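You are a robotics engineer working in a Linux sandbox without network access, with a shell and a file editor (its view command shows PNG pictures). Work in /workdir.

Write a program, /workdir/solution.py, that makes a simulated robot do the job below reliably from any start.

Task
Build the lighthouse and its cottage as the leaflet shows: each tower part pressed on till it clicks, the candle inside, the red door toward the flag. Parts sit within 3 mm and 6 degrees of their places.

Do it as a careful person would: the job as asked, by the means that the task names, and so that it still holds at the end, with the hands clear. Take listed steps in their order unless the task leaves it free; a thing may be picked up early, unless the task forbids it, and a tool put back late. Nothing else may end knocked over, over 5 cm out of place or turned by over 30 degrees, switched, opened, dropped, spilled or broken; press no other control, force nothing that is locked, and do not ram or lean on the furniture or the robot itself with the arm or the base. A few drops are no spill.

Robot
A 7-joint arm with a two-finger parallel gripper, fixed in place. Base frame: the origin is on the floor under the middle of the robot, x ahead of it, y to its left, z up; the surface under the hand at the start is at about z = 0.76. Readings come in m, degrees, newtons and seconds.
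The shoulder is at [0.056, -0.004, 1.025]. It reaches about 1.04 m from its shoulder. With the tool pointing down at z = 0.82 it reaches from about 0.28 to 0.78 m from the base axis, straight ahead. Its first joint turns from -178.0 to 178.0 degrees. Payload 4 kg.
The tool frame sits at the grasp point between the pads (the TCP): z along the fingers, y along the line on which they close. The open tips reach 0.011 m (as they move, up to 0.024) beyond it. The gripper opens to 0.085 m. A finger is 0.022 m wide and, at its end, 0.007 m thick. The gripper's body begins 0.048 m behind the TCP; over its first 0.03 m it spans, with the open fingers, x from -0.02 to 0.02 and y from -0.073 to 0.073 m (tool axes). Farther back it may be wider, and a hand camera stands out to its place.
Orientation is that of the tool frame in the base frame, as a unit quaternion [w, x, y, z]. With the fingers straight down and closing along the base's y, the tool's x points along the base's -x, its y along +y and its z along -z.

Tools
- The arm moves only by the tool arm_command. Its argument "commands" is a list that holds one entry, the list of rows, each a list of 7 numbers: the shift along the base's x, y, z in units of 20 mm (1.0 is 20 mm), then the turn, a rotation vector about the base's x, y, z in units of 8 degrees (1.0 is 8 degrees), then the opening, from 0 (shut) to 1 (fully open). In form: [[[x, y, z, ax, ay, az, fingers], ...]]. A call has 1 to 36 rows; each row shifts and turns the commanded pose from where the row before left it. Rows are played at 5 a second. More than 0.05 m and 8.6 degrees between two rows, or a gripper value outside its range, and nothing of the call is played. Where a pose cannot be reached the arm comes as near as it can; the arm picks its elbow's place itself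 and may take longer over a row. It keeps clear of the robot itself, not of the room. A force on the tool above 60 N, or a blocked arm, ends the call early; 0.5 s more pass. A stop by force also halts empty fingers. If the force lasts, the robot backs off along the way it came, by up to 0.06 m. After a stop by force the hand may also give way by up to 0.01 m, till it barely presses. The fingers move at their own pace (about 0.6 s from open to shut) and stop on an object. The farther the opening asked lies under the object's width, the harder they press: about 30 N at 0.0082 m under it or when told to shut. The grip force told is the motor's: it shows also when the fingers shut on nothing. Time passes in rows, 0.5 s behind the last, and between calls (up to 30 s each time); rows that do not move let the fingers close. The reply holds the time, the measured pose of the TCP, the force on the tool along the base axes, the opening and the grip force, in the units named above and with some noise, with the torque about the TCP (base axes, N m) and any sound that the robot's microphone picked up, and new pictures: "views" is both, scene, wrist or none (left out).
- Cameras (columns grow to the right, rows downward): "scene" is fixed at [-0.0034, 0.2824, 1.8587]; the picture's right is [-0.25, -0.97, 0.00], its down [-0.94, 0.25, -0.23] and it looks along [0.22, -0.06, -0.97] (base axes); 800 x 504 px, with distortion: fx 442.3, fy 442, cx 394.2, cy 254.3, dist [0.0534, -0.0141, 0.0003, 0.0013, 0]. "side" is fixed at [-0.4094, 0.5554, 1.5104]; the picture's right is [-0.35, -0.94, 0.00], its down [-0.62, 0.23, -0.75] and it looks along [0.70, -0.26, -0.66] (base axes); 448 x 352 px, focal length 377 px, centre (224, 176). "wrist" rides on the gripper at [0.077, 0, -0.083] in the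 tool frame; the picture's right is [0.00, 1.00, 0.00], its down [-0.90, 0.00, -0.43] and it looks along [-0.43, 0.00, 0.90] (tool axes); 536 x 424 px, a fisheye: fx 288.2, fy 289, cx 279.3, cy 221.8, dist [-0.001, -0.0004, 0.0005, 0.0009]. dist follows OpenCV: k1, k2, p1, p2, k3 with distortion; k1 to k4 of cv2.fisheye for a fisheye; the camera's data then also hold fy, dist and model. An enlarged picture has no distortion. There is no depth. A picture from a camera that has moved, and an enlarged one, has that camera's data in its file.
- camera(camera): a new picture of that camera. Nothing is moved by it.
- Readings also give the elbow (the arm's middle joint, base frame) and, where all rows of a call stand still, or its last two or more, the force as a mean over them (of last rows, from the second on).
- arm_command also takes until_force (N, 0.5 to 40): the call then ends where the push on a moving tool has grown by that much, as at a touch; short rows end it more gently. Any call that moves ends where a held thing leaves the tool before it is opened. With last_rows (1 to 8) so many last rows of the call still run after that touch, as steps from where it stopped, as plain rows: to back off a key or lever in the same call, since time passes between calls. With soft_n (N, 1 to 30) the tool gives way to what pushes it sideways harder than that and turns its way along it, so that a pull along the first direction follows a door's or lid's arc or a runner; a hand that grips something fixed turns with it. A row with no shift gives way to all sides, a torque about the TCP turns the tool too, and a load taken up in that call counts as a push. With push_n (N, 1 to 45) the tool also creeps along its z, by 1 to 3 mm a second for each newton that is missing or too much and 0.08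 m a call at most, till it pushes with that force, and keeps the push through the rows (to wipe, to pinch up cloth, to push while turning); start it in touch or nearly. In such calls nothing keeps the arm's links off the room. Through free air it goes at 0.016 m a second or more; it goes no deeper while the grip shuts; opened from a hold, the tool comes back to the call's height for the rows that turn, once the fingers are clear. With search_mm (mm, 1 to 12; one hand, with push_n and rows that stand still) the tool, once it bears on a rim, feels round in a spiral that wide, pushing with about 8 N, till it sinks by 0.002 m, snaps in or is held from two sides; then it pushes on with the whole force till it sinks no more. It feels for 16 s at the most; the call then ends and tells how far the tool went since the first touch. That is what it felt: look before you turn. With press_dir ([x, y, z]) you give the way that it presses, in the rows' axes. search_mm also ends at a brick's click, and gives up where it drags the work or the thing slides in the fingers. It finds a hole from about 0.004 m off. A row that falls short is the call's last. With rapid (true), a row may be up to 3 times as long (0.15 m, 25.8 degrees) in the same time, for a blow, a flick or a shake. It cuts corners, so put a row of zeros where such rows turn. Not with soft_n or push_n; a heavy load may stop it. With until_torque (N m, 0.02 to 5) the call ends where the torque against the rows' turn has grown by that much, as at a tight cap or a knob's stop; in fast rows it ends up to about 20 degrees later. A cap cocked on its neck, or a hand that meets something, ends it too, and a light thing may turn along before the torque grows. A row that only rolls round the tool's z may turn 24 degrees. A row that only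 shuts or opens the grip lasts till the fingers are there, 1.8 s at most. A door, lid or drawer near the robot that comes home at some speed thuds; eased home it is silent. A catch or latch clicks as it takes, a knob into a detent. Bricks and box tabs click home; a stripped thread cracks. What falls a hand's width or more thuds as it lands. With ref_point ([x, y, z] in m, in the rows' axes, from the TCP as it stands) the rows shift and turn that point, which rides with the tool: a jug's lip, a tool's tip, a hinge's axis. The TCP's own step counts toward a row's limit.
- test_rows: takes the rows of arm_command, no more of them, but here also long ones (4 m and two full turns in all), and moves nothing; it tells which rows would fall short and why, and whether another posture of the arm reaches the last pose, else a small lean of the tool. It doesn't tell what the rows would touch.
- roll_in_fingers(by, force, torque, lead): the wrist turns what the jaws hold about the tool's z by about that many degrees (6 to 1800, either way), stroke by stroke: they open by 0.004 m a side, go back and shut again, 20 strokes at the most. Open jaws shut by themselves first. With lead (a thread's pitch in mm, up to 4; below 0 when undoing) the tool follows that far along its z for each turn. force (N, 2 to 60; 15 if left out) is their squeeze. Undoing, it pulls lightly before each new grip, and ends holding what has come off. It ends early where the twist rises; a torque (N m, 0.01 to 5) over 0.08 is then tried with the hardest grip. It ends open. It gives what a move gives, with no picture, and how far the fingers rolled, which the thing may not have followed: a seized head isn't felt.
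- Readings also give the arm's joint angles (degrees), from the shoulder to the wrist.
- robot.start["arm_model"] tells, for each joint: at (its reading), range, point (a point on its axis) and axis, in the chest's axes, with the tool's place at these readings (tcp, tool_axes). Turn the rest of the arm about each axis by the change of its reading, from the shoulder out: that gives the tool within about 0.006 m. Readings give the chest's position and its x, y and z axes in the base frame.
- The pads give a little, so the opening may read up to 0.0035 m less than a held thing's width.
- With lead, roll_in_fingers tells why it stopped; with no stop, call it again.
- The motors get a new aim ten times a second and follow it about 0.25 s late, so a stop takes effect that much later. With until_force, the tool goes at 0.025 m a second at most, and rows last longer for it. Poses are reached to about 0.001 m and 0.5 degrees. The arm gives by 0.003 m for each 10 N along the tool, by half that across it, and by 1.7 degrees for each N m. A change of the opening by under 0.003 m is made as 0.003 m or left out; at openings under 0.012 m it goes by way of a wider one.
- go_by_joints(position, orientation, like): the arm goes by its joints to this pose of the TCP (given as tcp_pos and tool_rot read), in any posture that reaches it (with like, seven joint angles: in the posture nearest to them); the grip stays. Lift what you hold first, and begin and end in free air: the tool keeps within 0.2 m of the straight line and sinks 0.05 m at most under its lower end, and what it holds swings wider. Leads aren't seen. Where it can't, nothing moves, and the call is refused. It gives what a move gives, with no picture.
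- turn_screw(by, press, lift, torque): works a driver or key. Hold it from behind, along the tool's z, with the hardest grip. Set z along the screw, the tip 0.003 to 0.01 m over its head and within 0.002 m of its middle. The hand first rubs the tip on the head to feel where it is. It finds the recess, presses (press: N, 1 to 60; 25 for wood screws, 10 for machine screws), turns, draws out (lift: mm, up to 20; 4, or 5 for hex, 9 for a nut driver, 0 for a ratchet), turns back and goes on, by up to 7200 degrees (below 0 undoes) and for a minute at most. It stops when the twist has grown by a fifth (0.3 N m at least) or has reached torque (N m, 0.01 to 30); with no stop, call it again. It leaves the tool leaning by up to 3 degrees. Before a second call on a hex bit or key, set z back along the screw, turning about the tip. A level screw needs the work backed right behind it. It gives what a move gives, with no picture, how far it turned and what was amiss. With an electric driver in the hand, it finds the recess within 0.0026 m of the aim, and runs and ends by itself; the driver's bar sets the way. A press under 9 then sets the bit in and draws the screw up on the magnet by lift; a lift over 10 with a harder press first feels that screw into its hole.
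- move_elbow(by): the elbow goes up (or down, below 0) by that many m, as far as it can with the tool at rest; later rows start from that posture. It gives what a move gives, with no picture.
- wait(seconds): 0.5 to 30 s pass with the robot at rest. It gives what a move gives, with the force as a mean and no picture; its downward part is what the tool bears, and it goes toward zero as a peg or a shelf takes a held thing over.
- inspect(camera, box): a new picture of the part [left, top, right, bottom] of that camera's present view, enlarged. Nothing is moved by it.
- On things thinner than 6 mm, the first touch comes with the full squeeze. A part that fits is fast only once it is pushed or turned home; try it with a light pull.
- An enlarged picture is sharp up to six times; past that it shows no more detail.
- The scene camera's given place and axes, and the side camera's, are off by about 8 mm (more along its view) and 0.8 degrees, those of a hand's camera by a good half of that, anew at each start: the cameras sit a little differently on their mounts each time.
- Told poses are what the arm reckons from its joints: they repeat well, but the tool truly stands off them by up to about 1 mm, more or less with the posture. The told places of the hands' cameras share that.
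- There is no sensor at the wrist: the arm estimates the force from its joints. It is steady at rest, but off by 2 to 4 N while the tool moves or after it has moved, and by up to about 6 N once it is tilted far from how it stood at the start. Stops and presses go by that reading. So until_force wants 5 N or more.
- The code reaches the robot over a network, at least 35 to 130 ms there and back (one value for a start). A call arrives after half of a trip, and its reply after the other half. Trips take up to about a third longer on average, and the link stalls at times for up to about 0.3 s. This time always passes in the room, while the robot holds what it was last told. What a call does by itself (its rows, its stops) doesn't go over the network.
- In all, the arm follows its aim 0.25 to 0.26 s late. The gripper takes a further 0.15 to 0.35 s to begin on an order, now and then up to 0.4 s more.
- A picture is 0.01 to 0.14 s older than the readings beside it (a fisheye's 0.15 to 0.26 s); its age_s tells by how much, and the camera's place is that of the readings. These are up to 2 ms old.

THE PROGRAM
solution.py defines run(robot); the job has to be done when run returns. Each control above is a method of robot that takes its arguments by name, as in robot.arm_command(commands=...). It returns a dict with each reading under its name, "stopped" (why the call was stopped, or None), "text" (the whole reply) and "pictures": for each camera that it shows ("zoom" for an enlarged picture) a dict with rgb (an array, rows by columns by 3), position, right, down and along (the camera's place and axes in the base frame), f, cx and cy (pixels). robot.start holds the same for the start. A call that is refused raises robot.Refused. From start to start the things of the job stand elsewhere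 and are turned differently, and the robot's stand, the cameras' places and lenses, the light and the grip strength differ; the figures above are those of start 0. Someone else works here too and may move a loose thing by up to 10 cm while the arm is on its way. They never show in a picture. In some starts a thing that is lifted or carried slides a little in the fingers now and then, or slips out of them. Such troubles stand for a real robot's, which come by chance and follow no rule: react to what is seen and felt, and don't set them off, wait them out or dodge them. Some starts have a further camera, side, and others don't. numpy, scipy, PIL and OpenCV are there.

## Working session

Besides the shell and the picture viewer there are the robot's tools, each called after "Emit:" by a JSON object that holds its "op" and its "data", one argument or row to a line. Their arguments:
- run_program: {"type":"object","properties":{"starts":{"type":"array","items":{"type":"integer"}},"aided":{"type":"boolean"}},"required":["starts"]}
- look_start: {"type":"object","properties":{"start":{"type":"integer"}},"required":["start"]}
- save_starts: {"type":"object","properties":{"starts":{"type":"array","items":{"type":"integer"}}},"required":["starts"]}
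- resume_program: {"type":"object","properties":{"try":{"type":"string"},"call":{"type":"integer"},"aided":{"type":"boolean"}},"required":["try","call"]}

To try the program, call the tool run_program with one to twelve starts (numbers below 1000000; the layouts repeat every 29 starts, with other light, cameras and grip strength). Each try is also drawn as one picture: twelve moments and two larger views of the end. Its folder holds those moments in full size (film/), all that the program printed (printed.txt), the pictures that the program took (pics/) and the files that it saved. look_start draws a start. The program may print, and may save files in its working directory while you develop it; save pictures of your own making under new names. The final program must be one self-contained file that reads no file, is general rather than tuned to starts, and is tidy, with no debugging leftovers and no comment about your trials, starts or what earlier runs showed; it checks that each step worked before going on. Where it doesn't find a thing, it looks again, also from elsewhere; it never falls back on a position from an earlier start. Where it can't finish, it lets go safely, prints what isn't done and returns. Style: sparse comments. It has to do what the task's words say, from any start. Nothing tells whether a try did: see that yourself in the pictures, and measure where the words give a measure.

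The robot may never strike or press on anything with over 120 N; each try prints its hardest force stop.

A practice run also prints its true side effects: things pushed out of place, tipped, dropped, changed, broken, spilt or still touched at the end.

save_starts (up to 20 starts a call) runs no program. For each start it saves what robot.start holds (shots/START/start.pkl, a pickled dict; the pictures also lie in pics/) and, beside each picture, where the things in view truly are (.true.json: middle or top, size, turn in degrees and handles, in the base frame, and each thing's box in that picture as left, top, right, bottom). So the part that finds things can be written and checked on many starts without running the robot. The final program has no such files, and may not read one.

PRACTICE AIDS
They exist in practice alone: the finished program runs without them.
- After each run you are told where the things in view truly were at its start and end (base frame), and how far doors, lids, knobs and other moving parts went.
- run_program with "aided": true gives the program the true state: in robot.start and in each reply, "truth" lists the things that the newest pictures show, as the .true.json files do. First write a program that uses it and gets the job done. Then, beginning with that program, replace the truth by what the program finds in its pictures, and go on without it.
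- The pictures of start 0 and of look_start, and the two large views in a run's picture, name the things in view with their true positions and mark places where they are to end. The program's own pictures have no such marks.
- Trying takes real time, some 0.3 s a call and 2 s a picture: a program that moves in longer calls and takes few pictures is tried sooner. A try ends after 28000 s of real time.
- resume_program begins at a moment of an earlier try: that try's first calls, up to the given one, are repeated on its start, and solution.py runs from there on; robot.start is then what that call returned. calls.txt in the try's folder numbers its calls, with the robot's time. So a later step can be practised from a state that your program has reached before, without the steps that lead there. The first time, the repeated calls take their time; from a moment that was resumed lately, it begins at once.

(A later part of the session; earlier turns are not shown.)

```bash
cd /workdir; cat src/h_move.py src/i_plan.py
```

```text
# ---------------------------------------------------------------- getting about

DOWN = np.diag([1.0, -1, -1])
HOVER = 0.025


def hand_turn(direction, roll, at):
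    """The tool's axes for fingers along direction; at roll 0 the camera is on the side away from the robot."""
    return swing(-Z, direction) @ turn(Z, heading(at) + roll) @ DOWN


def roll_of(pose):
    return wrap(heading(swing(pose.R[:, 2], -Z) @ pose.R[:, 0]) - heading(pose.p))


class Mover(Arm):
    """Takes the hand, and what it holds, round the known things."""

    def __init__(self, robot, world):
        super().__init__(robot)
        self.world, self.load = world, np.zeros((0, 3))

    def route(self, goal, floor, whole_turn):
        start = self.pose
        roll, rolled = roll_of(start), roll_of(goal) + whole_turn - roll_of(start)
        first, last = start.R[:, 2], goal.R[:, 2]
        n = int(max(start.apart(goal)[0] / 0.035, abs(rolled) / 14, angle(first, last) / 7)) + 1
        poses = []
        for share in np.linspace(0, 1, n + 1):
            p = start.p + (goal.p - start.p) * share
            p[2] = max(p[2], floor)
            poses.append(self.model.pulled_in(Pose(hand_turn(unit(first + (last - first) * share),
                                                             roll + rolled * share, p), p)))
        return poses

    def berth(self, poses):
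        points = hand_cloud(round(max(self.gap, self.opening) / MM))[0]
        points = np.vstack([points[thinned(points, 0.012)], self.load])
        points = np.vstack([pose(points) for pose in poses])
        return self.world.room(points, self.world.bodies()).min()

    def travel(self, goal, berth=0.025):
        """Goes to a pose in free air on the lowest clear way."""
        if abs(self.joints[2]) > 35:
            self.raise_elbow()
        low = min(self.pose.p[2], goal.p[2])
        for whole_turn in (0, -360 * np.sign(roll_of(goal) - roll_of(self.pose))):
            for floor in low + np.arange(0, 0.36, 0.02):
                poses = self.route(goal, floor, whole_turn)
                if self.berth(poses) >= berth:
                    break
            if self.can_follow(poses + [goal]):
                if not self.follow(poses + [goal], 0.036):
                    raise Trouble("the arm was stopped on its way")
                return
        raise Trouble("the arm finds no way")

    def vantage(self, point, distance, side=Z, roll=0):
        """A pose from which the camera sees a point from about that side, or None."""
        for pull, farther, extra in itertools.product((0, 0.15, 0.3, 0.45, 0.6, 0.8), (1, 1.25), (0, 35, -35)):
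            back = unit(unit(side) - pull * unit(level(point)))
            R = hand_turn(-back, roll + extra, point) @ turn(Y, 12)
            pose = Pose(R, point + back * distance * farther - R @ CAMERA.p)
            joints = self.model.solve(pose)
            if joints is not None and strain(joints) < 0.5 and self.berth([pose]) > 0.025:
                return pose
        return None


# ---------------------------------------------------------------- choosing grasps

def lack(room, wanted):
    return np.clip(1 - room / wanted, 0, 2) ** 2


@functools.lru_cache(maxsize=None)
def pad_places(width, bottom, top, pitch):
    """Where the TCP may be, in the plane of a band's axis, for the pads to cover it; with a cost, best first."""
    R, tip = DOWN @ turn(Y, pitch), tip_reach(width * MM) / MM
    axis = np.outer(np.linspace(bottom, top, 24), Z)
    step = np.clip((top - bottom) / 8, 1.5, 4)
    across = np.arange(-int(18 / step), int(18 / step) + 1) * step
    places = axis.mean(0) - box(across, [0], tip - np.arange(-10, min(width, 26), 0.9)) @ R.T
    x, _, z = ((axis - places[:, None]) @ R).transpose(2, 0, 1)
    held = np.clip(np.min([11 - np.abs(x), tip - z, z - tip + 36], 0) / 4, 0, 1)
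    length = held.mean(1) * (top - bottom)
    off_middle, depth = ((held * a).sum(1) / (held.sum(1) + 1e-9) for a in (x, tip - z))
    cost = 6 / np.clip(length, 0.1, 20) + (off_middle / 9) ** 2 + (depth / 40) ** 2
    order = [i for i in np.argsort(cost) if length[i] > 2.5]
    return places[order] * MM, cost[order]


class Grips:
    """All the ways to set the hand round a part, in the part's frame, up to an angle with its axis."""

    def __init__(self, part, steepest):
        self.kinds = [(band, pitch, direction) for band in part.bands for direction in band[3]
                      for pitch in range(-165, 181, 15) if abs(pitch) <= steepest]
        self.turns = np.array([turn(Z, direction) @ DOWN @ turn(Y, pitch) for _, pitch, direction in self.kinds])
        heights = np.array([(band[1] + band[2]) / 2 * MM for band, _, _ in self.kinds])
        self.places = np.outer(heights, Z) - 0.018 * self.turns[:, :, 2]
        self.costs = np.abs(heights - part.shape.middle[2]) / 0.1 + [
            0.2 * part.bands.index(band) + part.stands * 0.6 * min(abs(pitch) / 15, 1.5) for band, pitch, _ in self.kinds]


grips_of = functools.lru_cache(maxsize=None)(Grips)


class Stance:
    """The hand round a part: its pose, the opening it comes and goes with and how far back it is clear."""

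    def __init__(self, tool, opening, back, cost):
        self.tool, self.opening, self.back, self.cost = tool, opening, back, cost


class Move:
    """A way to take a part and set it down at target; grasp is the tool's pose in the part's frame."""

    def __init__(self, grasp, width, take, leave, target, cost):
        self.grasp, self.width, self.take, self.leave, self.target, self.cost = grasp, width, take, leave, target, cost


class Planner:
    def __init__(self, world, model):
        self.world, self.model = world, model

    def unease(self, grips, pose, chosen=slice(None)):
        """A cheap measure of how awkward each grip is for the arm."""
        at = pose(grips.places[chosen])
        x, y, z = np.moveaxis(pose.R @ grips.turns[chosen], -1, 0)
        out = unit(at * [1, 1, 0])
        side = x + x[:, 2:] / (1.001 - z[:, 2:]) * (z - Z)
        roll = np.degrees(np.arccos(np.clip((unit(side) * out).sum(1), -1, 1)))
        tilt = np.degrees(np.arccos(np.clip(-z[:, 2], -1, 1)))
        stretch = np.linalg.norm(self.model.wrist(at, z), axis=1) - SPAN
        return ((tilt / 50) ** 2 + 99 * (tilt > 68) + (y[:, 2] / 0.4) ** 2 + np.minimum((z * out).sum(1), 0) ** 2
                + roll / 600 + (np.maximum(roll - 80, 0) / 60) ** 2
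                + 0.5 * np.maximum(1 + stretch / 0.03, 0) ** 2 + 99 * (stretch > 0.005))

    def tip_costs(self, part, pose, R, places, width):
        """For each TCP place, how tight it is for the finger tips."""
        across = np.outer([-1, 1], np.array([0.5, 5, 10]) + width / 2).ravel()
        tips = box([-11, 0, 11], across, [0]) * MM + Z * tip_reach(width * MM)
        points = pose(places[:, None] + tips @ R.T).reshape(-1, 3)
        room, clear = (a.reshape(len(places), -1).min(1) for a in (
            self.world.room(points, self.world.bodies(part), 0.004), self.world.clear_of_clutter(points)))
        return 0.6 * lack(room, 3 * MM) + 99 * (room < 0) + 4 * lack(clear, 0.012)

    def stance(self, part, pose, grasp, width, rise=0.0):
        """How the hand fits round a part at a pose, or None."""
        world, tool = self.world, pose @ grasp
        skin = grasp.into(part.shape.skin)
        back = max(tip_reach(width * MM) - skin[np.abs(skin[:, 0]) < 0.02, 2].min() + 0.012, 0.035)
        beneath = [BOARD, SHORE] + [other.shape for other in world.parts if rise and other.placed and other.stands]
        low_bodies = [body for body in world.bodies(part) if body[0] in beneath]
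        tall_bodies = [body for body in world.bodies(part) if body[0] not in beneath]
        best = None
        for play, price in ((18, 0), (11, 0.15), (6, 0.6)):
            gap = int(min(width + play, OPEN / MM))
            (opened, berth), (shut, shut_berth) = hand_cloud(gap), hand_cloud(int(width))
            sweep = np.vstack([opened - Z * back * share for share in (0, 0.33, 0.67, 1)])
            if world.room(grasp(sweep), [(part.shape, Pose())], 0.002, False).min() < 1.5 * MM:
                continue
            points, berth = tool(np.vstack([sweep, shut])), np.r_[np.tile(berth, 4), shut_berth]
            low, beside = ((world.room(points, bodies, 0.014, bodies is low_bodies) - berth).min()
                           for bodies in (low_bodies, tall_bodies))
            if low < -0.3 * MM or beside < 1.5 * MM:
                continue
            crowding = (0.3 * lack(low, 2 * MM) + 2 * lack(beside, 7 * MM)
                        + 4 * lack(world.clear_of_clutter(points).min(), 0.012))
            if best is None or price + crowding < best.cost:
                best = Stance(tool, gap * MM, back, price + crowding)
            if crowding < 0.15:
                break
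        for shift in (0 * Z, -back * tool.R[:, 2], Z * (rise + 0.02)) if best else ():
            joints = self.model.solve(tool.shifted(shift))
            if joints is None:
                return None
            best.cost += strain(joints) / 3
        return best

    def move(self, part, targets, steepest, limit, rise=0.0):
        """The best Move from the part's pose to one of (pose, cost), or None."""
        grips, pose = grips_of(part, steepest), part.pose
        here = grips.costs + self.unease(grips, pose)
        for tool in part.failed:
            here += 1.2 * (((pose.R @ grips.turns) * tool.R).sum((1, 2)) > 2.9)
        chosen = np.flatnonzero(here < limit)
        if not targets or not len(chosen):
            return None
        totals = here[chosen, None] + np.array([cost + self.unease(grips, at, chosen) for at, cost in targets]).T
        best = None
        for n in np.argsort(totals.min(1)):
            (band, pitch, direction), R, total = grips.kinds[chosen[n]], grips.turns[chosen[n]], totals[n]
            places, costs = pad_places(*band[:3], pitch)
            if total.min() + costs[0] > limit:
                continue
            places = places @ turn(Z, direction).T
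            tight, takes = self.tip_costs(part, pose, R, places, band[0]), {}
            places, costs, tight = (a[tight < 99] for a in (places, costs, tight))
            for k in np.argsort(total)[:6] if len(places) else ():
                if total[k] + costs[0] + 0.05 > limit:
                    break
                target = targets[k][0]
                tighter = np.maximum(tight, self.tip_costs(part, target, R, places, band[0]))
                i = np.argmin(costs + tighter)
                grasp, cost = Pose(R, places[i]), total[k] + costs[i] + 99 * (tighter[i] >= 99)
                if cost + 0.05 > limit:
                    continue
                if i not in takes:
                    takes[i] = self.stance(part, pose, grasp, band[0])
                if not takes[i] or cost + takes[i].cost + 0.05 > limit:
                    break
                leave = self.stance(part, target, grasp, band[0], rise)
                if leave and cost + takes[i].cost + leave.cost < limit:
                    limit = cost + takes[i].cost + leave.cost
                    best = Move(grasp, band[0] * MM, takes[i], leave, target, limit)
        return best

    def seats(self, part):
        """The flag may go in at any turn, to be set right afterwards."""
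        return [(self.world.island @ part.seat @ Pose(turn(Z, yaw)), 0 if part.stands or not yaw else 0.6)
                for yaw in range(0, 360, part.stands and part.period or 15)]

    def to_seat(self, part, limit):
        return self.move(part, self.seats(part), part.steepest, limit, part.entry + HOVER)

    def free_spots(self, part):
        """Up to three roomy places on the boards."""
        world = self.world
        places = np.vstack([board(grid(0 * Z, 0.091, 0.015)) for board in world.boards])
        room = world.room(places + Z * 0.015, [b for b in world.bodies(part) if b[0] is not BOARD], 0.08, False)
        cost = -room + 0.3 * np.maximum(np.abs(np.linalg.norm(places[:, :2], axis=1) - 0.6) - 0.08, 0)
        cost += 0.04 * np.linalg.norm(places - part.pose.p, axis=1)
        spots = []
        for place in places[np.argsort(cost)]:
            if len(spots) < 3 and all(np.linalg.norm(place - spot) > 0.06 for spot in spots):
                spots.append(place)
        return spots

    def resting(self, part, rests, onward, steepest):
        """Poses clear of other things on a board, each with the cost of going on from it to one of onward."""
        others = [body for body in self.world.bodies(part) if body[0] is not BOARD]
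        shape, grips, targets = part.shape, grips_of(part, steepest), []
        then = grips.costs + np.min([cost + self.unease(grips, at) for at, cost in onward], 0)
        for (rank, spot), rest, yaw in itertools.product(enumerate(self.free_spots(part)), rests, range(0, 360, 30)):
            pose = standing(shape, turn(Z, yaw) @ rest).shifted(spot)
            if self.world.room(pose(shape.skin[some(len(shape.skin), 150)]), others, 0.02, False).min() > 0.012:
                targets.append((pose, 0.2 * rank + (then + self.unease(grips, pose)).min()))
        return [(pose, 2 * (cost - min(cost for _, cost in targets))) for pose, cost in targets]

    def to_board(self, part):
        """The best Move to a place and turn on a board from which the part is easier to take, or None."""
        ready = self.resting(part, part.rests[:1] if part.stands else part.rests, self.seats(part), part.steepest)
        move = self.move(part, ready, 180, 14)
        if move or not ready or not part.stands or angle(part.pose.R[:, 2], Z) < 60:
            return move
        rolls = [turn(X, 90) @ turn(Z, yaw) for yaw in range(0, 360, 30 if part.round else 90)]
        return self.move(part, self.resting(part, rolls, ready, 180), 180, 14)
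```

```bash
cd /workdir; cat src/j_scout.py src/g_find.py
```

```text
# ---------------------------------------------------------------- looking round

# where the camera stands: distance, lean away from the robot, lean to its left, roll
ROUND_ISLAND = [(0.21, 0, 0.5, 75), (0.3, -0.2, 0.3, 20), (0.21, 0, -0.5, -75), (0.19, 0, 0, -10)]
FROM_AFAR = [(0.42, 0, 0.35, 0), (0.42, 0, -0.35, 0)]
CLOSE_UP = [(0.2, -0.2, 0.6, 40), (0.2, -0.2, -0.6, -40)]
OVERHEAD = (0.4, 0, 0, 0)
SCAN = 0.23
NOWHERE = "it is nowhere in sight"


class Scout:
    """Takes the camera round and keeps the world up to date."""

    def __init__(self, robot, arm, world):
        self.robot, self.arm, self.world = robot, arm, world

    def visit(self, point, stop):
        distance, away, left, roll = stop
        out = unit(level(point))
        pose = self.arm.vantage(point, distance, Z + away * out + left * np.cross(Z, out), roll)
        if pose:
            self.arm.travel(pose)
        return pose is not None

    def views_of(self, point, half, stops):
        views = [self.arm.look(point, half) for stop in stops if self.visit(point, stop)]
        if not views:
            raise Trouble("the camera cannot get there")
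        return views

    def overviews(self):
        """Views of the table: from the fixed cameras, then from the hand at several headings."""
        for name, picture in self.robot.start["pictures"].items():
            if name != "wrist":
                corners = [0, 0, *picture["rgb"].shape[1::-1]]
                yield View(self.robot.inspect(camera=name, box=corners)["pictures"]["zoom"])
        for degrees in (0, 40, 80, -40, -80):
            if self.visit(turn(Z, degrees) @ X * 0.55 + Z * self.world.table, OVERHEAD):
                yield self.arm.look_wide()

    def find_island(self):
        """Finds the island and, by it, how the camera sits on the hand. Gives wide views of the table."""
        height = self.world.table + GRASS
        for overview in self.overviews():
            for spot in spot_grass(overview, height):
                if not self.visit(spot, OVERHEAD):
                    continue
                wide = self.arm.look_wide()
                spot = min(spot_grass(wide, height) or [spot], key=lambda other: np.linalg.norm(other - spot))
                view = self.arm.look(spot, 0.14)
                pose, score = sight_island(ISLAND, view, spot, 0.045, range(0, 360, 5))
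                if score > 0.3 and self.gauge(view, pose):
                    wide.correct(self.arm.mount)
                    return [overview, wide]
        raise Trouble("the island is not in sight")

    def gauge(self, view, pose):
        arm, world = self.arm, self.world
        world.move_island(pose)
        sightings = [(view, view.pose.inv() @ pose)]
        for stop in ROUND_ISLAND:
            if self.visit(pose.p, stop):
                view = arm.look(pose.p, 0.09)
                seen, score = sight_island(ISLAND, view, level(pose.p) + Z * (world.table + GRASS), 0.018,
                                           [heading(pose.R[:, 0])])
                if score > 0.3:
                    sightings.append((view, view.pose.inv() @ seen))
        if len(sightings) < 4:
            return False
        arm.mount, island = calibrate(sightings, world.table)
        world.move_island(island)
        return True

    def check_island(self, view, held=()):
        """Refits the island where it was, or else looks for it again; tells whether it had stayed."""
        world, shape = self.world, self.world.assembly()
        pose = fit(shape, world.island, [view], (1.5, 1, 0.7, 0.5, 0.3, 0.2), stiffness_of(0.01, 0.5, 3, 0.5), held)
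        if appraise(shape, pose, [view], held, False) > 0.3:
            world.move_island(pose)
            return True
        for stop in (OVERHEAD, *FROM_AFAR):
            if not self.visit(world.island.p, stop):
                continue
            view = self.arm.look(world.island.p, 0.22)
            spots = [spot for spot in spot_grass(view, world.island.p[2]) if np.linalg.norm(spot - world.island.p) < 0.2]
            for spot in spots[:1] + [world.island.p]:
                pose, score = sight_island(shape, self.arm.look(spot, 0.15), spot, 0.045, range(0, 360, 5))
                if score > 0.3:
                    world.move_island(Pose(pose.R, level(pose.p) + Z * world.island.p[2]))
                    return False
        raise Trouble("the island is not in sight")

    def note_board(self, views, near, spread, yaws):
        """Takes note of a board near a point, and of the block on it, if the views show them."""
        world = self.world
        score, board = sight_flat(BOARD_ON_CLOTH, views, level(near) + Z * world.table, spread, yaws, 0.005)
        if score > 0.5:
            world.boards = [other for other in world.boards if np.linalg.norm(other.p - board.p) > 0.2] + [board]
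            score, holder = sight_flat(HOLDER, views, board.p, 0.125, [heading(board.R[:, 0])], 0.003)
            world.holder = holder if score > 0.4 else world.holder

    def survey(self):
        """Finds the island, the boards and as many parts as show on and round the boards."""
        world, scenes = self.world, []
        overviews = self.find_island()
        side = np.cross(Z, unit(level(world.island.p)))
        for shift in (0, 0.3, -0.3):
            if shift and self.visit(world.island.p + shift * side, OVERHEAD):
                overviews = [self.arm.look_wide()]
            world.map_table(overviews[-1:])
            for _, rough in spot_boards(overviews, world.island.p, world.table):
                if all(np.linalg.norm(rough.p - board.p) > 0.15 for board in world.boards):
                    views = self.views_of(rough.p, SCAN, FROM_AFAR)
                    self.note_board(views, rough.p, 0.05, heading(rough.R[:, 0]) + np.r_[-8:9:4, 82:99:4])
                    world.map_table(views)
                    scenes.append((views, rough.p, SCAN))
            if len(world.boards) > 1:
                break
        take_stock(world.parts, scenes, world)

    def review(self, views, but=None):
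        """Updates the loose parts that the views should show."""
        for part in self.world.parts:
            if part.pose and not part.placed and part is not but and not still_there(part, views, self.world):
                part.lose()

    def scan(self, centre):
        world = self.world
        views = self.views_of(centre, SCAN, FROM_AFAR)
        for board in list(world.boards):
            if np.linalg.norm(board.p - centre) < 0.15 and edge_score(BOARD_ON_CLOTH, board, views, blur=0.6) < 0.45:
                self.note_board(views, board.p, 0.12, heading(board.R[:, 0]) + np.r_[-44:45:4])
        world.map_table(views)
        self.review(views)
        return views, centre, SCAN

    def haunts(self, part):
        """The places to look for a part: where it was last, the boards, the island, then along the table."""
        world = self.world
        side = np.cross(Z, unit(level(world.island.p))) if len(world.boards) < 2 else unit(
            world.boards[0].p - world.boards[1].p)
        places = [board.p for board in world.boards] + [world.island.p + shift * side for shift in (0, 0.55, -0.55)]
        if part.last_at is not None:
            places = [part.last_at] + sorted(places, key=lambda place: np.linalg.norm(place - part.last_at))
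        return [level(place) + Z * (world.table + BOARD_TOP) for place in places]

    def confirm(self, part):
        """Looks closely at a part; tells whether it is where it was thought to be."""
        world, shape = self.world, part.shape
        centre, others = part.pose(shape.middle), world.things(part)
        views = self.views_of(centre, max(0.07, shape.radius + 0.025), CLOSE_UP)
        self.review(views, part)
        if world.at_seat(part):
            found = sightings_at_seat(part, part.pose, views, world)
        else:
            pose = fit(shape, part.pose, views, np.geomspace(3, 0.3, 9), others=others)
            found = sightings_of(part, views, centre, 0.021, world) + [(credit(part, pose, views, world), pose)]
        score, pose = max(found, key=lambda f: f[0])
        if score < 0.25:
            part.not_at.append(centre)
            part.lose()
            return False
        part.pose, part.views = pose, views
        if part.marks is not None:
            self.face(part, views)
        return True

    def face(self, part, views):
        """Tells the turn of a part by its windows, or by its door, for which a long wall has to show."""
        pose, margin = face_marks(part, part.pose, views, self.world.things(part))
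        centre = pose(part.shape.middle)
        out = unit(level(centre))
        for normal in sorted((pose.R[:, 1], -pose.R[:, 1]), key=lambda normal: normal @ out):
            stop = (0.22, 0.65 * normal @ out, 0.65 * normal @ np.cross(Z, out), 0)
            if not part.round and margin < 0.6 and self.visit(centre, stop):
                views = views + [self.arm.look(centre, 0.05)]
                pose, margin = face_marks(part, pose, views, self.world.things(part))
        part.pose = pose

    def locate(self, part):
        """Makes sure of a loose part's pose, hunting for it if need be."""
        world, was_at_seat = self.world, part.pose and self.world.at_seat(part)
        if part.pose and self.confirm(part):
            return
        if part.handled:
            stayed = self.check_island(*self.views_of(world.island.p, 0.14, [OVERHEAD]))
            if not (stayed and was_at_seat):
                last_at, part.pose = part.last_at, world.island @ part.seat
                if self.confirm(part):
                    return
                part.last_at = last_at
        for centre in self.haunts(part):
            try:
                scene = self.scan(centre)
            except Trouble:
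                continue
            for _ in range(3):
                take_stock([other for other in self.world.parts if not other.pose], [scene], self.world)
                if not part.pose:
                    break
                if self.confirm(part):
                    return
        part.not_at.clear()
        raise Trouble(NOWHERE)


# ---------------------------------------------------------------- finding things

def spot_grass(view, height):
    """The middles of the large patches of grass within the arm's reach, the largest first."""
    places = grid(Z * height, 0.9, 0.01)
    side = int(np.sqrt(len(places)))
    green, spots = view.tint("grass", places), []
    share = cv2.blur(green.reshape(side, side), (11, 11)).ravel()
    while share.max() > 0.35 and len(spots) < 3:
        near = np.linalg.norm(places - places[share.argmax()], axis=1) < 0.15
        spots.append(np.average(places[near], 0, green[near]))
        share[near] = 0
    return spots


def sight_island(shape, view, near, spread, yaws, others=()):
    """The island's pose as one view shows it, and the score."""
    places = grid(near + Z * shape.skin[:, 2].min(), spread, 3 * MM)
    poses = [fit(shape, pose, [view], (3, 2, 1.5, 1.5, 1, 1, 0.6), stiffness_of(0.5, 5, 5, 10), others)
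             for _, pose in search(shape, [turn(Z, yaw) for yaw in yaws], places, [view], 3 * MM, 1)[:3]]
    pose = max(poses, key=lambda pose: edge_score(shape, pose, [view], others, 0.5))
    pose = fit(shape, pose, [view], (0.6, 0.4, 0.3, 0.2, 0.2), stiffness_of(2, 5, 5, 10), others)
    return pose, appraise(shape, pose, [view], others, False)


def calibrate(sightings, table):
    """How the camera sits on the hand, and the island's pose, from (view, island in the camera's frame)."""
    first = sightings[0][0].pose @ sightings[0][1]
    centre = ISLAND.middle

    def unpack(x):
        mount = Pose().turned(spin(x[:3]), CAMERA.p).shifted(x[3:6])
        return mount, Pose(turn(Z, x[6]), x[7:])

    def misfit(x):
        mount, island = unpack(x)
        terms = [x[:3] / np.radians(0.6), x[3:6] / (5 * MM), [(x[9] - table - GRASS) / (2 * MM)]]
        for view, seen in sightings:
            view.correct(mount)
            pose = view.pose @ seen
            terms += [(pose(centre) - island(centre)) / (0.5 * MM),
                      np.degrees(rotvec(pose.R @ island.R.T)) / [0.5, 0.5, 0.15]]
        return np.concatenate(terms)

    guess = np.r_[np.zeros(6), heading(first.R[:, 0]), first.p]
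    x = least_squares(misfit, guess, loss="soft_l1", f_scale=2, x_scale="jac").x
    return unpack(x)


def spot_boards(views, near, table):
    """The rough poses of the wooden boards that lie on the cloth round a point."""
    places = grid(level(near) + Z * table, 0.6, 0.01)
    places = places[np.max([view.tint("wood", places) for view in views], 0) > 0.3]
    boards = []
    for score, pose in search(BOARD_ON_CLOTH, [turn(Z, yaw) for yaw in range(0, 180, 6)], places, views, 0.01, 0.25):
        if all(np.linalg.norm(pose.p - other.p) > 0.22 for _, other in boards):
            boards.append((score, pose))
    return boards[:2]


def appraise(shape, pose, views, others=(), by_colour=True):
    """From 0 to 1: how well the views bear out that the shape is there."""
    blur = 0.7 / min(view.scale(pose.p) for view in views) / MM
    score = edge_score(shape, pose, views, others, blur)
    return score * (0.3 + 0.7 * colour_score(shape, pose, views, others)) if by_colour else score


def sight_flat(shape, views, near, spread, yaws, reach):
    """The pose of a thing that lies flat with its foot at the height of a point, and the score."""
    found = search(shape, [turn(Z, yaw) for yaw in yaws], grid(near, spread, reach), views, reach, 1)
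    poses = [fit(shape, pose, views, reach / MM * np.array([1, 0.7, 0.5, 0.3, 0.2]), FLAT) for _, pose in found[:5]]
    return max(((edge_score(shape, pose, views, blur=0.6), pose) for pose in poses), key=lambda f: f[0])


def credit(part, pose, views, world):
    """The appraisal of a loose part, lowered where it would hang in the air or lie in an unusual way."""
    others = world.things(part)
    hover = abs(world.room(pose(part.shape.skin), world.ground() + others).min())
    usual = not part.stands or angle(pose.R[:, 2], Z) < 35
    return appraise(part.shape, pose, views, others) * (0.5 + 0.5 * np.exp(-(hover / 0.006) ** 4)) * (1 if usual else 0.9)


def sightings_of(part, views, centre, half, world, thorough=True):
    """The likely poses of a part round a point, as (score, pose), best first."""
    shape, others = part.shape, world.things(part)
    places = grid(centre, half, 3 * MM)
    places[:, 2] = world.floor(places)
    shown = np.array([view.holds(view.project(places)) for view in views])
    likely = shown.any(0) & world.open_table(places)
    if half > 0.05:
        likely &= world.room(places + Z * 0.008, world.bodies(part)) > 0
        for point in part.not_at:
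            likely &= np.linalg.norm((places - point)[:, :2], axis=1) > 0.02
    around = places[:, None] + np.vstack([Z * 0, circle(6) * 3.5 * MM]) + Z * (0.01 if part.stands else 0.003)
    for view, held in zip(views, shown) if part.colour else ():
        likely &= (view.tint(part.colour, around).mean(1) > 0.35) | ~held
    starts = []
    for _, pose in search(shape, part.turns(thorough), places[likely], views, 3 * MM):
        if len(starts) < 10 and all(np.linalg.norm(pose(shape.middle) - other(shape.middle)) > 0.012
                                    or np.abs(part.look(pose.R) - part.look(other.R)).max() > 0.3 for other in starts):
            starts.append(pose)
    last = max(0.3, 0.6 / views[0].scale(centre) / MM)
    poses = [fit(shape, pose, views, np.geomspace(3, last, 9), others=others) for pose in starts]
    return sorted(((credit(part, pose, views, world), pose) for pose in poses), key=lambda f: -f[0])


def sightings_at_seat(part, guess, views, world):
    """The likely poses of a part that is on its seat, or caught askew on it, as (score, pose)."""
    shape, others, seat = part.shape, world.things(part), world.island @ part.seat
    turns = [seat.R @ turn(Z, yaw) for yaw in range(0, 1 if part.round else part.period, 6)]
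    leaning = [turn(axis, 15) @ seat.R for axis in circle(8)]
    starts = [guess] + [pose for turns in (turns, leaning)
                        for _, pose in search(shape, turns, grid(seat.p, 0.01, 3 * MM), views, 3 * MM, 1)[:3]]
    poses = [fit(shape, pose, views, np.geomspace(2, 0.3, 7), others=others) for pose in starts]
    return [(appraise(shape, pose, views, others), pose) for pose in poses]


def take_stock(parts, scenes, world):
    """Gives a pose to those of the parts that show in any (views, centre, half)."""
    for clear, thorough in itertools.product((False, True), repeat=2):
        offers = [(score, part, pose) for part in parts if not part.pose and part.shape.clear == clear for scene in scenes
                  for score, pose in sightings_of(part, *scene, world, thorough)]
        for score, part, pose in sorted(offers, key=lambda offer: -offer[0]):
            inside = world.room(pose(part.shape.skin), world.things(part)) < -2 * MM
            if not part.pose and score > (0.22 if thorough else 0.36) and inside.mean() < 0.03 and all(
                    np.linalg.norm(pose(part.shape.middle) - at(shape.middle)) > 0.014 for shape, at in world.things(part)):
                part.pose = pose


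def still_there(part, views, world):
    """Refits a part where the views show it; tells False if they show that it is gone."""
    others = world.things(part)
    views = [view for view in views if in_sight(part.shape, part.pose, view, others) > 0.7]
    if not views:
        return True
    pose = fit(part.shape, part.pose, views, (1.5, 1, 0.7, 0.5), stiffness_of(2, 3, 3, 1.5), others)
    if appraise(part.shape, pose, views, others) < 0.2:
        return False
    if not part.placed:
        part.pose = pose
    return True


def face_marks(part, pose, views, others=()):
    """Turns a pose about its axis till the part's dark patches lie where the views show them.
    Also tells how clearly that turn beats the others."""
    turns = [turn(Z, yaw) for yaw in (np.arange(0, 90, 1.5) if part.round else (0, 180))]
    marks = np.vstack([part.marks @ R.T for R in turns])
    wall = np.vstack([marks * [1, 1, 0] + Z * 0.026])
    votes = np.zeros(len(marks))
    for view in views:
        eye, green = pose.into(view.pose.p), view.rgb[..., 1].astype(float)
        facing = (unit(eye - marks) * unit(marks * ([1, 1, 0] if part.round else [0, 1, 0]))).sum(1)
        seen = (facing > 0.2) & ~view.covered(pose(marks), others)
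        dark = 1 - green[view.pixels(pose(marks))] / (green[view.pixels(pose(wall))] + 1)
        votes += seen * facing * (np.clip(dark, 0, 0.6) - 0.3)
    votes = votes.reshape(len(turns), -1).sum(1)
    return pose @ Pose(turns[votes.argmax()]), float(votes.max() - votes.min())
```

```bash
cd /workdir; cat src/c_vision.py dev/spy.py; cat dev/k1.py dev/sum.py dev/log.sh dev/ed.py
```

```text
# ---------------------------------------------------------------- seeing

# log(red / green), log(blue / green) and how far a shade may stray from them
HUES = {"grass": (-0.27, -0.72, 0.2), "cloth": (-1.1, 0.67, 0.55), "wood": (0.21, -0.45, 0.2),
        "white": (0.03, -0.08, 0.15), "cream": (0.1, -0.3, 0.18), "red": (1.3, -0.15, 0.65),
        "navy": (-0.1, 0.45, 0.3), "yellow": (0.27, -1.3, 0.55)}
BINS = 8


class View:
    """An undistorted picture with the place of its camera and, for the hand camera, of the tool."""

    def __init__(self, picture, tool=None, gap=None, mount=None):
        self.rgb = picture["rgb"]
        self.size = np.array(self.rgb.shape[1::-1])
        self.f, self.centre = picture["f"], np.array([picture["cx"], picture["cy"]])
        self.told = Pose(np.stack([picture[k] for k in ("right", "down", "along")], 1), picture["position"])
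        self.pose, self.tool, self.gap = self.told, tool, gap
        if mount is not None:
            self.correct(mount)
        lab = cv2.GaussianBlur(cv2.cvtColor(self.rgb.astype(np.float32) / 255, cv2.COLOR_RGB2Lab), (0, 0), 0.9)
        self.gx, self.gy = cv2.Sobel(lab, -1, 1, 0, scale=1 / 8), cv2.Sobel(lab, -1, 0, 1, scale=1 / 8)
        self.noise = float(np.median(np.sqrt((self.gx ** 2 + self.gy ** 2).sum(2))))

    def tints(self):
        """How well each pixel suits each colour, in the order of HUES."""
        r, g, b = np.log(cv2.GaussianBlur(self.rgb.astype(np.float32), (0, 0), 1) + 8).transpose(2, 0, 1)
        return np.stack([np.exp(-(((r - g - u) ** 2 + (b - g - v) ** 2) / spread ** 2) ** 2)
                         for u, v, spread in HUES.values()])

    def strokes(self):
        """The strength of edges at each pixel, by their direction."""
        xx, xy, yy = ((a * b).sum(2) for a, b in ((self.gx, self.gx), (self.gx, self.gy), (self.gy, self.gy)))
        turns = np.arange(BINS, dtype=np.float32) * np.pi / BINS
        across = np.sqrt(np.abs([xx * c * c + 2 * xy * c * s + yy * s * s for c, s in zip(np.cos(turns), np.sin(turns))]))
        return self.strength(across, np.roll(across, BINS // 2, 0))

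    def layers(self, reach):
        """Strokes spread over reach pixels, then the tints; the picture's rim stands for what is unseen."""
        disc = cv2.getStructuringElement(cv2.MORPH_ELLIPSE, (2 * int(0.6 * reach + 0.5) + 1,) * 2)
        spread = np.stack([cv2.GaussianBlur(cv2.dilate(s, disc), (0, 0), 0.5 * reach) for s in self.strokes])
        layers = np.concatenate([spread - 0.5 * spread.mean(0), self.tints])
        layers[:, [0, -1]] = layers[:, :, [0, -1]] = 0.2
        return layers

    def pixels(self, points):
        """Rows and columns, kept inside the picture."""
        uv = np.clip(self.project(points) + 0.5, 0, self.size - 1).astype(int)
        return uv[..., 1], uv[..., 0]

    def tint(self, colour, points):
        return self.tints[list(HUES).index(colour)][self.pixels(points)] * self.holds(self.project(points))

    def correct(self, mount):
        self.pose = self.tool @ mount @ self.tool.inv() @ self.told

    def project(self, points):
        q = self.pose.into(points)
        return q[..., :2] / np.maximum(q[..., 2:], 1e-3) * self.f + self.centre

    def holds(self, uv, margin=3):
        return ((uv > margin) & (uv < self.size - 1 - margin)).all(-1)

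    def on_level(self, uv, z):
        xy = (np.asarray(uv, float) - self.centre) / self.f
        rays = np.concatenate([xy, np.ones_like(xy[..., :1])], -1) @ self.pose.R.T
        return self.pose.p + rays * (z - self.pose.p[2]) / np.minimum(rays[..., 2:], -1e-3)

    def scale(self, point):
        """Pixels to a metre at that point."""
        return self.f / np.linalg.norm(point - self.pose.p)

    def covered(self, points, others=()):
        hidden = ~self.holds(self.project(points))
        bodies = list(others) + ([(hand(self.gap), self.tool)] if self.tool else [])
        for shape, pose in bodies:
            hidden |= shape.hides(pose.into(points), pose.into(self.pose.p), -0.3 * MM)
        return hidden

    def contrast(self, uv, normals):
        """How steeply the colour changes across and along each line."""
        where = uv.astype(np.float32)
        gx, gy = (cv2.remap(g, where, None, cv2.INTER_LINEAR) for g in (self.gx, self.gy))
        nx, ny = normals[..., :1], normals[..., 1:]
        return np.linalg.norm(gx * nx + gy * ny, axis=-1), np.linalg.norm(gy * nx - gx * ny, axis=-1)

    def strength(self, across, lengthwise):
        net = np.maximum(across - 2 * lengthwise - 1.5 * self.noise, 0)
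        return net / (net + 2)

    def edges_near(self, uv, normals, reach):
        steps = np.arange(-reach - 1, reach + 2)
        across, lengthwise = self.contrast(uv[:, None] + steps[:, None] * normals[:, None], normals[:, None])
        before, here, after = across[:, :-2], across[:, 1:-1], across[:, 2:]
        fine = 0.5 * (before - after) / np.minimum(before - 2 * here + after, -1e-6)
        peak = (here > before) & (here >= after)
        return steps[1:-1] + fine.clip(-0.5, 0.5), self.strength(here, lengthwise[:, 1:-1]) * peak


@functools.lru_cache(maxsize=None)
def some(count, most):
    return np.random.default_rng(0).permutation(count)[:most]


def facing_edges(shape, pose, view, most=None):
    """The edge points on the camera's side of a shape, with their normals in the picture."""
    eye = pose.into(view.pose.p)
    points, tangents = shape.edges(eye)
    if most:
        points, tangents = (a[some(len(a), most)] for a in (points, tangents))
    seen = ~shape.hides(points, eye)
    points, tangents = pose(points[seen]), tangents[seen] @ pose.R.T
    return points, unit(view.project(points + 1e-4 * tangents) - view.project(points))[:, ::-1] * [1, -1]


def facing_skin(shape, pose, view, most):
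    """The coloured points on the camera's side of a shape, with their places in HUES."""
    painted = np.flatnonzero(shape.colours != "")
    painted = painted[some(len(painted), most)]
    painted = painted[~shape.hides(shape.skin[painted], pose.into(view.pose.p))]
    return pose(shape.skin[painted]), np.array([list(HUES).index(c) for c in shape.colours[painted]], int)


def in_sight(shape, pose, view, others=()):
    """The share of a shape's near side that the view shows."""
    points = facing_edges(shape, pose, view, 200)[0]
    return float(np.mean(~view.covered(points, others))) if len(points) else 0.0


def trace(shape, pose, view, others=()):
    """The edge points of a shape that the view should show, with their pixels and normals."""
    points, normals = facing_edges(shape, pose, view)
    seen = ~view.covered(points, others)
    return points[seen], view.project(points[seen]), normals[seen]


class Match:
    """The picture's edges near those of a placed shape, and how they shift as the shape moves."""

    def __init__(self, shape, pose, view, blur, others=()):
        self.view = view
        self.points, uv, normals = trace(shape, pose, view, others)
        self.blur = max(0.8, blur * view.scale(pose.p))
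        self.offsets = self.strengths = np.zeros((0, 1))
        if len(uv):
            self.offsets, self.strengths = view.edges_near(uv, normals, int(3 * self.blur) + 1)
        q = view.pose.into(self.points)
        self.pull = np.c_[normals, -(normals * q[:, :2]).sum(1) / q[:, 2]] * view.f / q[:, 2:] @ view.pose.R.T

    def jacobian(self, about):
        return np.c_[np.cross(self.points - about, self.pull), self.pull]

    def pair(self, moved=0.0):
        """For each point the offset of its likely edge, and the trust in it."""
        near = self.strengths * np.exp(-0.5 * ((self.offsets - np.reshape(moved, (-1, 1))) / self.blur) ** 2)
        total = near.sum(1)
        return (near * self.offsets).sum(1) / (total + 1e-9), total / (total + 0.1)


def solve(matches, jacobians, stiffness, offset):
    """The step that lays the shapes' edges on the pictures' edges, held back by a prior."""
    step = np.zeros(len(offset))
    for _ in range(4):
        H, b = np.diag(stiffness), -stiffness * offset
        for match, J in zip(matches, jacobians):
            aim, trust = match.pair(J @ step)
            weighted = J.T * trust * 0.2 / match.blur ** 2
            H, b = H + weighted @ J, b + weighted @ aim
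        step = np.linalg.solve(H, b)
    return step


def stiffness_of(tilt, yaw, shift, rise):
    return 1 / np.array([*np.radians([tilt, tilt, yaw]), shift * MM, shift * MM, rise * MM]) ** 2


FREE = stiffness_of(15, 15, 10, 10)
FLAT = stiffness_of(0.01, 10, 10, 1)


def fit(shape, pose, views, blurs, stiffness=FREE, others=()):
    """Refines a pose from coarse to fine; blurs are in mm."""
    start = pose
    for blur in blurs:
        about = pose(shape.middle)
        matches = [Match(shape, pose, view, blur * MM, others) for view in views]
        offset = np.r_[rotvec(pose.R @ start.R.T), about - start(shape.middle)]
        step = solve(matches, [m.jacobian(about) for m in matches], stiffness, offset)
        pose = pose.turned(spin(step[:3]), about).shifted(step[3:])
    return pose


def edge_score(shape, pose, views, others=(), blur=0.2):
    trust = np.concatenate([Match(shape, pose, view, blur * MM, others).pair()[1] for view in views])
    return float(trust.sum() / (len(trust) + 5))


def colour_score(shape, pose, views, others=()):
    suits = []
    for view in views:
        points, hues = facing_skin(shape, pose, view, 400)
        suits += list(view.tints[(hues, *view.pixels(points))][~view.covered(points, others)])
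    return float(np.mean(suits)) if suits else 1.0


def standing(shape, R):
    """The pose with that turn whose lowest point is at height 0 and whose axis has its middle over the origin."""
    return Pose(R, -level(R[:, 2] * shape.middle[2]) - Z * (shape.skin @ R[2]).min())


def search(shape, turns, places, views, reach, tile=0.07):
    """Tries a shape standing in every turn at every place.
    Gives (score, pose), best first: one for each turn and tile of the table."""
    if not len(places):
        return []
    layers = [view.layers(reach * view.scale(places.mean(0))) for view in views]
    stands = [standing(shape, R) for R in turns]
    tiles = np.unique(np.round((places - places.mean(0))[:, :2] / tile), axis=0, return_inverse=True)[1].ravel()
    found = []
    for group in (places[tiles == i] for i in range(tiles.max() + 1)):
        centre = group.mean(0)
        for stand in stands if len(group) > 4 else ():
            pose, scores = stand.shifted(centre), 0
            for view, layer in zip(views, layers):
                points, normals = facing_edges(shape, pose, view, 130)
                bins = np.round(np.arctan2(normals[:, 1], normals[:, 0]) * BINS / np.pi).astype(int) % BINS
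                skin, hues = facing_skin(shape, pose, view, 60)
                weights = np.r_[np.full(len(bins), 1 / (len(bins) + 3)), np.full(len(hues), 0.5 / (len(hues) + 1))]
                rows, columns = view.pixels(np.vstack([points, skin]) + (group - centre)[:, None])
                scores = scores + layer[np.r_[bins, BINS + hues], rows, columns] @ weights
            found.append((scores.max() / len(views), stand.shifted(group[scores.argmax()])))
    return sorted(found, key=lambda f: -f[0])


def grid(centre, half, step):
    steps = np.arange(-int(half / step), int(half / step) + 1) * step
    return centre + np.stack(np.meshgrid(steps, steps, [0.0], indexing="ij"), -1).reshape(-1, 3)


import pickle, time, traceback, sys
np.set_printoptions(precision=1, suppress=True, linewidth=200)
_NAMES={'cottage':'white cottage','flag':'yellow flag pole','roof':'blue cottage roof','gallery':'blue gallery','candle':'battery candle','lantern':'clear lantern','dome':'red dome'}
_S=dict(home=Pose(),n=0,T={},clock=0,log=[],b=None,seen=set())
def _say(*a): print('%4d %4.0f'%(_S['n'],_S['clock']),*a,flush=True)
class _Robot:
    def __init__(s,r): s.r=r
    def __getattr__(s,k):
        f=getattr(s.r,k)
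        if k in('start','Refused'): return f
        def g(**kw):
            _S['n']+=1
            try: r=f(**kw)
            except s.r.Refused as e: _say('REFUSED',k,e); raise
            _S['clock']=r.get('clock',_S['clock'])
            if k=='inspect':
                _S['seen']=set()
                for t in r.get('truth',[]) or []: _S['T'][t['name']]=t; _S['seen'].add(t['name'])
                a=_S['b'].arm
                _S['log'].append(dict(n=_S['n'],told=(a.told.R,a.told.p),gap=a.gap,kw=kw,pic={k:v for k,v in r['pictures']['zoom'].items() if k!='rgb'},truth=r.get('truth'),who=[f.name for f in traceback.extract_stack()[-9:-1]]))
            elif k=='test_rows':
                if 'every row' not in r['text']: _say('  test_rows:',r['text'][:300].replace('\n',' '))
            elif (r.get('stopped') and 'as was asked' not in r['stopped']) or r.get('heard'):
                _say('  ','stop:',str(r.get('stopped')).replace('stopped in ','').replace('the force on the tool changed by as much as was asked','asked')[:60].split(';')[0],'heard:',r.get('heard'),'F',r['contact_force'],'gap',r['finger_gap'])
            return r
        return g
def _err(part,pose):
    t=_S['T'].get(_NAMES.get(part.name,part.name))
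    if not t or not pose: return 'no truth' if pose else 'NO POSE'
    c=pose(part.shape.middle); off=_S.get('off',np.zeros(3))
    return 'd%s tilt %.1f/%s yaw %.0f/%s%s'%((c-off-t['centre'])*1e3,angle(pose.R[:,2],Z),t['tilt'],heading(pose.R[:,0]),t['yaw'],'' if t['name'] in _S['seen'] else ' (old)')
def _wrap(cls,name,after=None,before=None):
    f=getattr(cls,name)
    def g(self,*a,**k):
        if before: before(self,*a)
        t=time.process_time()
        try: r=f(self,*a,**k)
        except Trouble as e:
            if name in('attempt','survey','travel'): _say('TROUBLE in',name,':',e)
            raise
        if after: after(self,r,time.process_time()-t,*a)
        return r
    setattr(cls,name,g)
def _desc(m):
    if not m: return 'NONE'
    f=lambda s:'tilt %.0f roll %.0f op %.0f c%.2f'%(angle(s.tool.R[:,2],-Z),roll_of(s.tool),s.opening*1e3,s.cost)
    return 'w%.0f pitch %.0f tip %s | %s | %s | %.2f'%(m.width*1e3,angle(m.grasp.R[:,2],-Z),(m.grasp(Z*tip_reach(m.width))*1e3).round(),f(m.take),f(m.leave),m.cost)
def _isl(w):
    t=_S['T'].get('rocky island')
    return t and '%s %.1f'%((w.island.p-_S.get('off',0)-[*t['centre'][:2],.79])*1e3,wrap(heading(w.island.R[:,0])-t['yaw']))
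def _gauged(s,r,t,*a):
    _say('gauge',r,_isl(s.world),'mount',np.degrees(rotvec(s.arm.mount.R)),(s.arm.mount(CAMERA.p)-CAMERA.p)*1e3)
    t=_S['T'].get('rocky island'); _S['mount']=(s.arm.mount.R,s.arm.mount.p)
    if t: _S['off']=s.world.island.p-[*t['centre'][:2],.79]
_wrap(Scout,'gauge',_gauged)
_wrap(Scout,'survey',lambda s,r,t:_say('survey %.0fs boards %d holder %s missing'%(t,len(s.world.boards),bool(s.world.holder)),[p.name for p in s.world.parts if not p.pose]))
_wrap(Scout,'confirm',lambda s,r,t,p:_say(' confirm',p.name,r,_err(p,p.pose),'%.2f'%appraise(p.shape,p.pose,p.views,s.world.things(p)) +(' seat %s'%(np.array(s.world.misfit(p))*[1e3,1e3,1,1]) if s.world.at_seat(p) else '') if r else ''))
_wrap(Scout,'scan',lambda s,r,t,c:_say(' scan',c*1e3,[p.name for p in s.world.parts if not p.pose]))
_wrap(Part,'lose',lambda s,r,t:traceback.extract_stack()[-3].name=='take' or _say(' LOST',s.name))
_wrap(Scout,'check_island',lambda s,r,t,v,held=():_say(' island',r,_isl(s.world),'%.2f'%appraise(s.world.assembly(),s.world.island,[v],held,False)))
_wrap(Planner,'to_seat',lambda s,r,t,*a:_say(' to_seat',_desc(r),'%.1fs'%t))
_wrap(Planner,'to_board',lambda s,r,t,*a:_say(' to_board',_desc(r),'%.1fs'%t))
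_wrap(Builder,'attempt',None,lambda s,p:_say('==',p.name))
_wrap(Builder,'turn_flag',lambda s,r,t,p:_say(' turned flag'))
_wrap(Builder,'press_again',lambda s,r,t,p:_say(' PRESSED AGAIN'))
_wrap(Builder,'restage',lambda s,r,t,p,m:_say(' RESTAGED',p.name))
_wrap(Mover,'travel')
_wrap(Builder,'reach_for',lambda s,r,t,p,m:_say(' reach',_err(p,p.pose),'tool err',(s.arm.pose.p-(p.pose@m.grasp).p)*1e3,'F',s.arm.force,'q',s.arm.joints.round()))
_wrap(Builder,'take',lambda s,r,t,p,m:_say(' took gap %.1f'%(s.arm.gap*1e3)))
def _cg(s,r,t,v):
    d=_S['g0'].inv()@s.grasp; s_=s.part.shape
    _say(' grasp change',(d.inv()(_S['g0'].into(s_.middle))-_S['g0'].into(s_.middle))*1e3,np.degrees(rotvec(d.R.T)),'%.2f'%appraise(s_,s.held_pose(),[v]),_err(s.part,s.held_pose()))
_wrap(Builder,'check_grasp',_cg,lambda s,v:_S.update(g0=s.grasp))
_wrap(Builder,'line_up',lambda s,r,t,seat:_say(' lined up',(s.arm.pose.p-r.p)*1e3,'%.1f'%s.arm.pose.apart(r)[1],'F',s.arm.force))
_wrap(Builder,'slide_on',lambda s,r,t,h:_say(' slid',r,(s.arm.pose.p-h.p)*1e3,'F',s.arm.force),lambda s,h:_S.update(home=h))
_wrap(Builder,'press',lambda s,r,t,h:_say(' press',s.part.clicked,s.arm.snaps,(s.arm.pose.p-_S['home'].p)*1e3,'%.1f'%s.arm.pose.apart(_S['home'])[1]))
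_wrap(Arm,'push',lambda s,r,t,f,search=False:f>2 and _say('   push',f,search,(s.pose.p-_S['home'].p)*1e3,'F',s.force))
_init=Builder.__init__
def _binit(s,r): _S['b']=s; _init(s,r)
Builder.__init__=_binit
_run=run
def run(robot):
    for t in robot.start.get('truth',[]) or []: _S['T'][t['name']]=t
    try: _run(_Robot(robot))
    except Exception: print(traceback.format_exc())
    _say('END cpu %.0f'%time.process_time(),[p.name for p in _S['b'].world.parts if not p.placed])
    T=_S['T']; i=T.get('rocky island')
    if i:
        I=Pose(turn(Z,i['yaw']),[*i['centre'][:2],.79]); out=[]
        for p in _S['b'].world.parts:
            t=T.get(_NAMES.get(p.name,p.name)); d=(I.into(t['centre'])-p.seat(p.shape.middle))*1e3; y=wrap(t['yaw']-i['yaw'],p.period) if p.period else 0
            out.append('%s %.0f/%.0f/%d/%.0f'%(''.join(w[0] for w in p.name.split()) if ' ' in p.name else p.name[:3],np.hypot(*d[:2]),d[2],t['tilt'],y))
        _say('FINAL',' '.join(out))
    pickle.dump(dict(log=_S['log'],mount=_S.get('mount')),open('log.pkl','wb'))
    print('\n'*3000)
exec(open('/workdir/dev/off.py').read())
st=pickle.load(open('shots/6/start.pkl','rb')); K=Kinematics(st)
print(np.linalg.norm(K.tool.p-K.points[5]),K.points)
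q=np.radians([61.1,40.8,11.8,69.9,-6.6,70.9,-4.3]); t,J=K.forward(q); J[3:]/=.2; print(t.p)
for big,mid,small in ((1,1,1),(1,1,.5),(1,1,.25),(1,.6,.3),(1,.5,.1)):
  for k in (1000,1300,1600,2500):
    c=1/(k*np.array([big,big,mid,mid,small,small,small]))
    C=J@np.diag(c)@J.T+np.diag([.15e-3,.15e-3,.3e-3,.03,.03,.03])
    w=np.linalg.solve(C,[0,0,.016,0,0,0]); print((big,mid,small),k,'w',w,'ratio %.2f'%(np.hypot(*w[:2])/w[2]),'d22',(C[:,2]*22)*[1e3,1e3,1e3,57,57,57])
import sys,glob,re
for r in sorted(glob.glob(f'/workdir/runs/{sys.argv[1]}*'),key=lambda r:(r.split('_')[0],int(r.split('start')[1]))):
    L=[l for l in open(r+'/printed.txt').read().split('\n') if l.strip()]
    print('##',r.split('/')[-1])
    for l in L:
        show=re.search('TROUBLE|LOST|RESTAGED|AGAIN|END|FINAL|Stopped|Error|REFUSED|slid False|island False|pop|thud|stop: [^N]|scan|push .* True|push (28|34|40)|gauge False|missing \\[.[^]]|boards [^2]|holder False|NONE|press False',l)
        m=re.search(r'grasp change \[(.*?)\] \[(.*?)\] (\S+)',l)
        if m and (max(abs(float(x)) for x in m[1].split())>2.5 or max(abs(float(x)) for x in m[2].split())>3 or float(m[3])<.3): show=True
        m=re.search(r'confirm .* True d\[(.*?)\] .*yaw \S+ (?:\(old\) )?(\S+)',l)
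        if m and (max(abs(float(x)) for x in m[1].split())>3.5 or float(m[2])<.35): show=True
        if show: print(re.sub(' +',' ',l)[:int(sys.argv[2]) if len(sys.argv)>2 else 135])
#!/bin/sh
# short log of a run
grep -v '^$' /workdir/runs/$1/printed.txt | cut -c1-${2:-160}
def sub(f,a,b,n=1):
    s=open('/workdir/'+f).read(); assert a in s,(f,a); open('/workdir/'+f,'w').write(s.replace(a,b,n))
def between(f,a,b,new):
    s=open('/workdir/'+f).read(); i=s.index(a); j=s.index(b,i) if b else len(s); open('/workdir/'+f,'w').write(s[:i]+new+s[j:])
```

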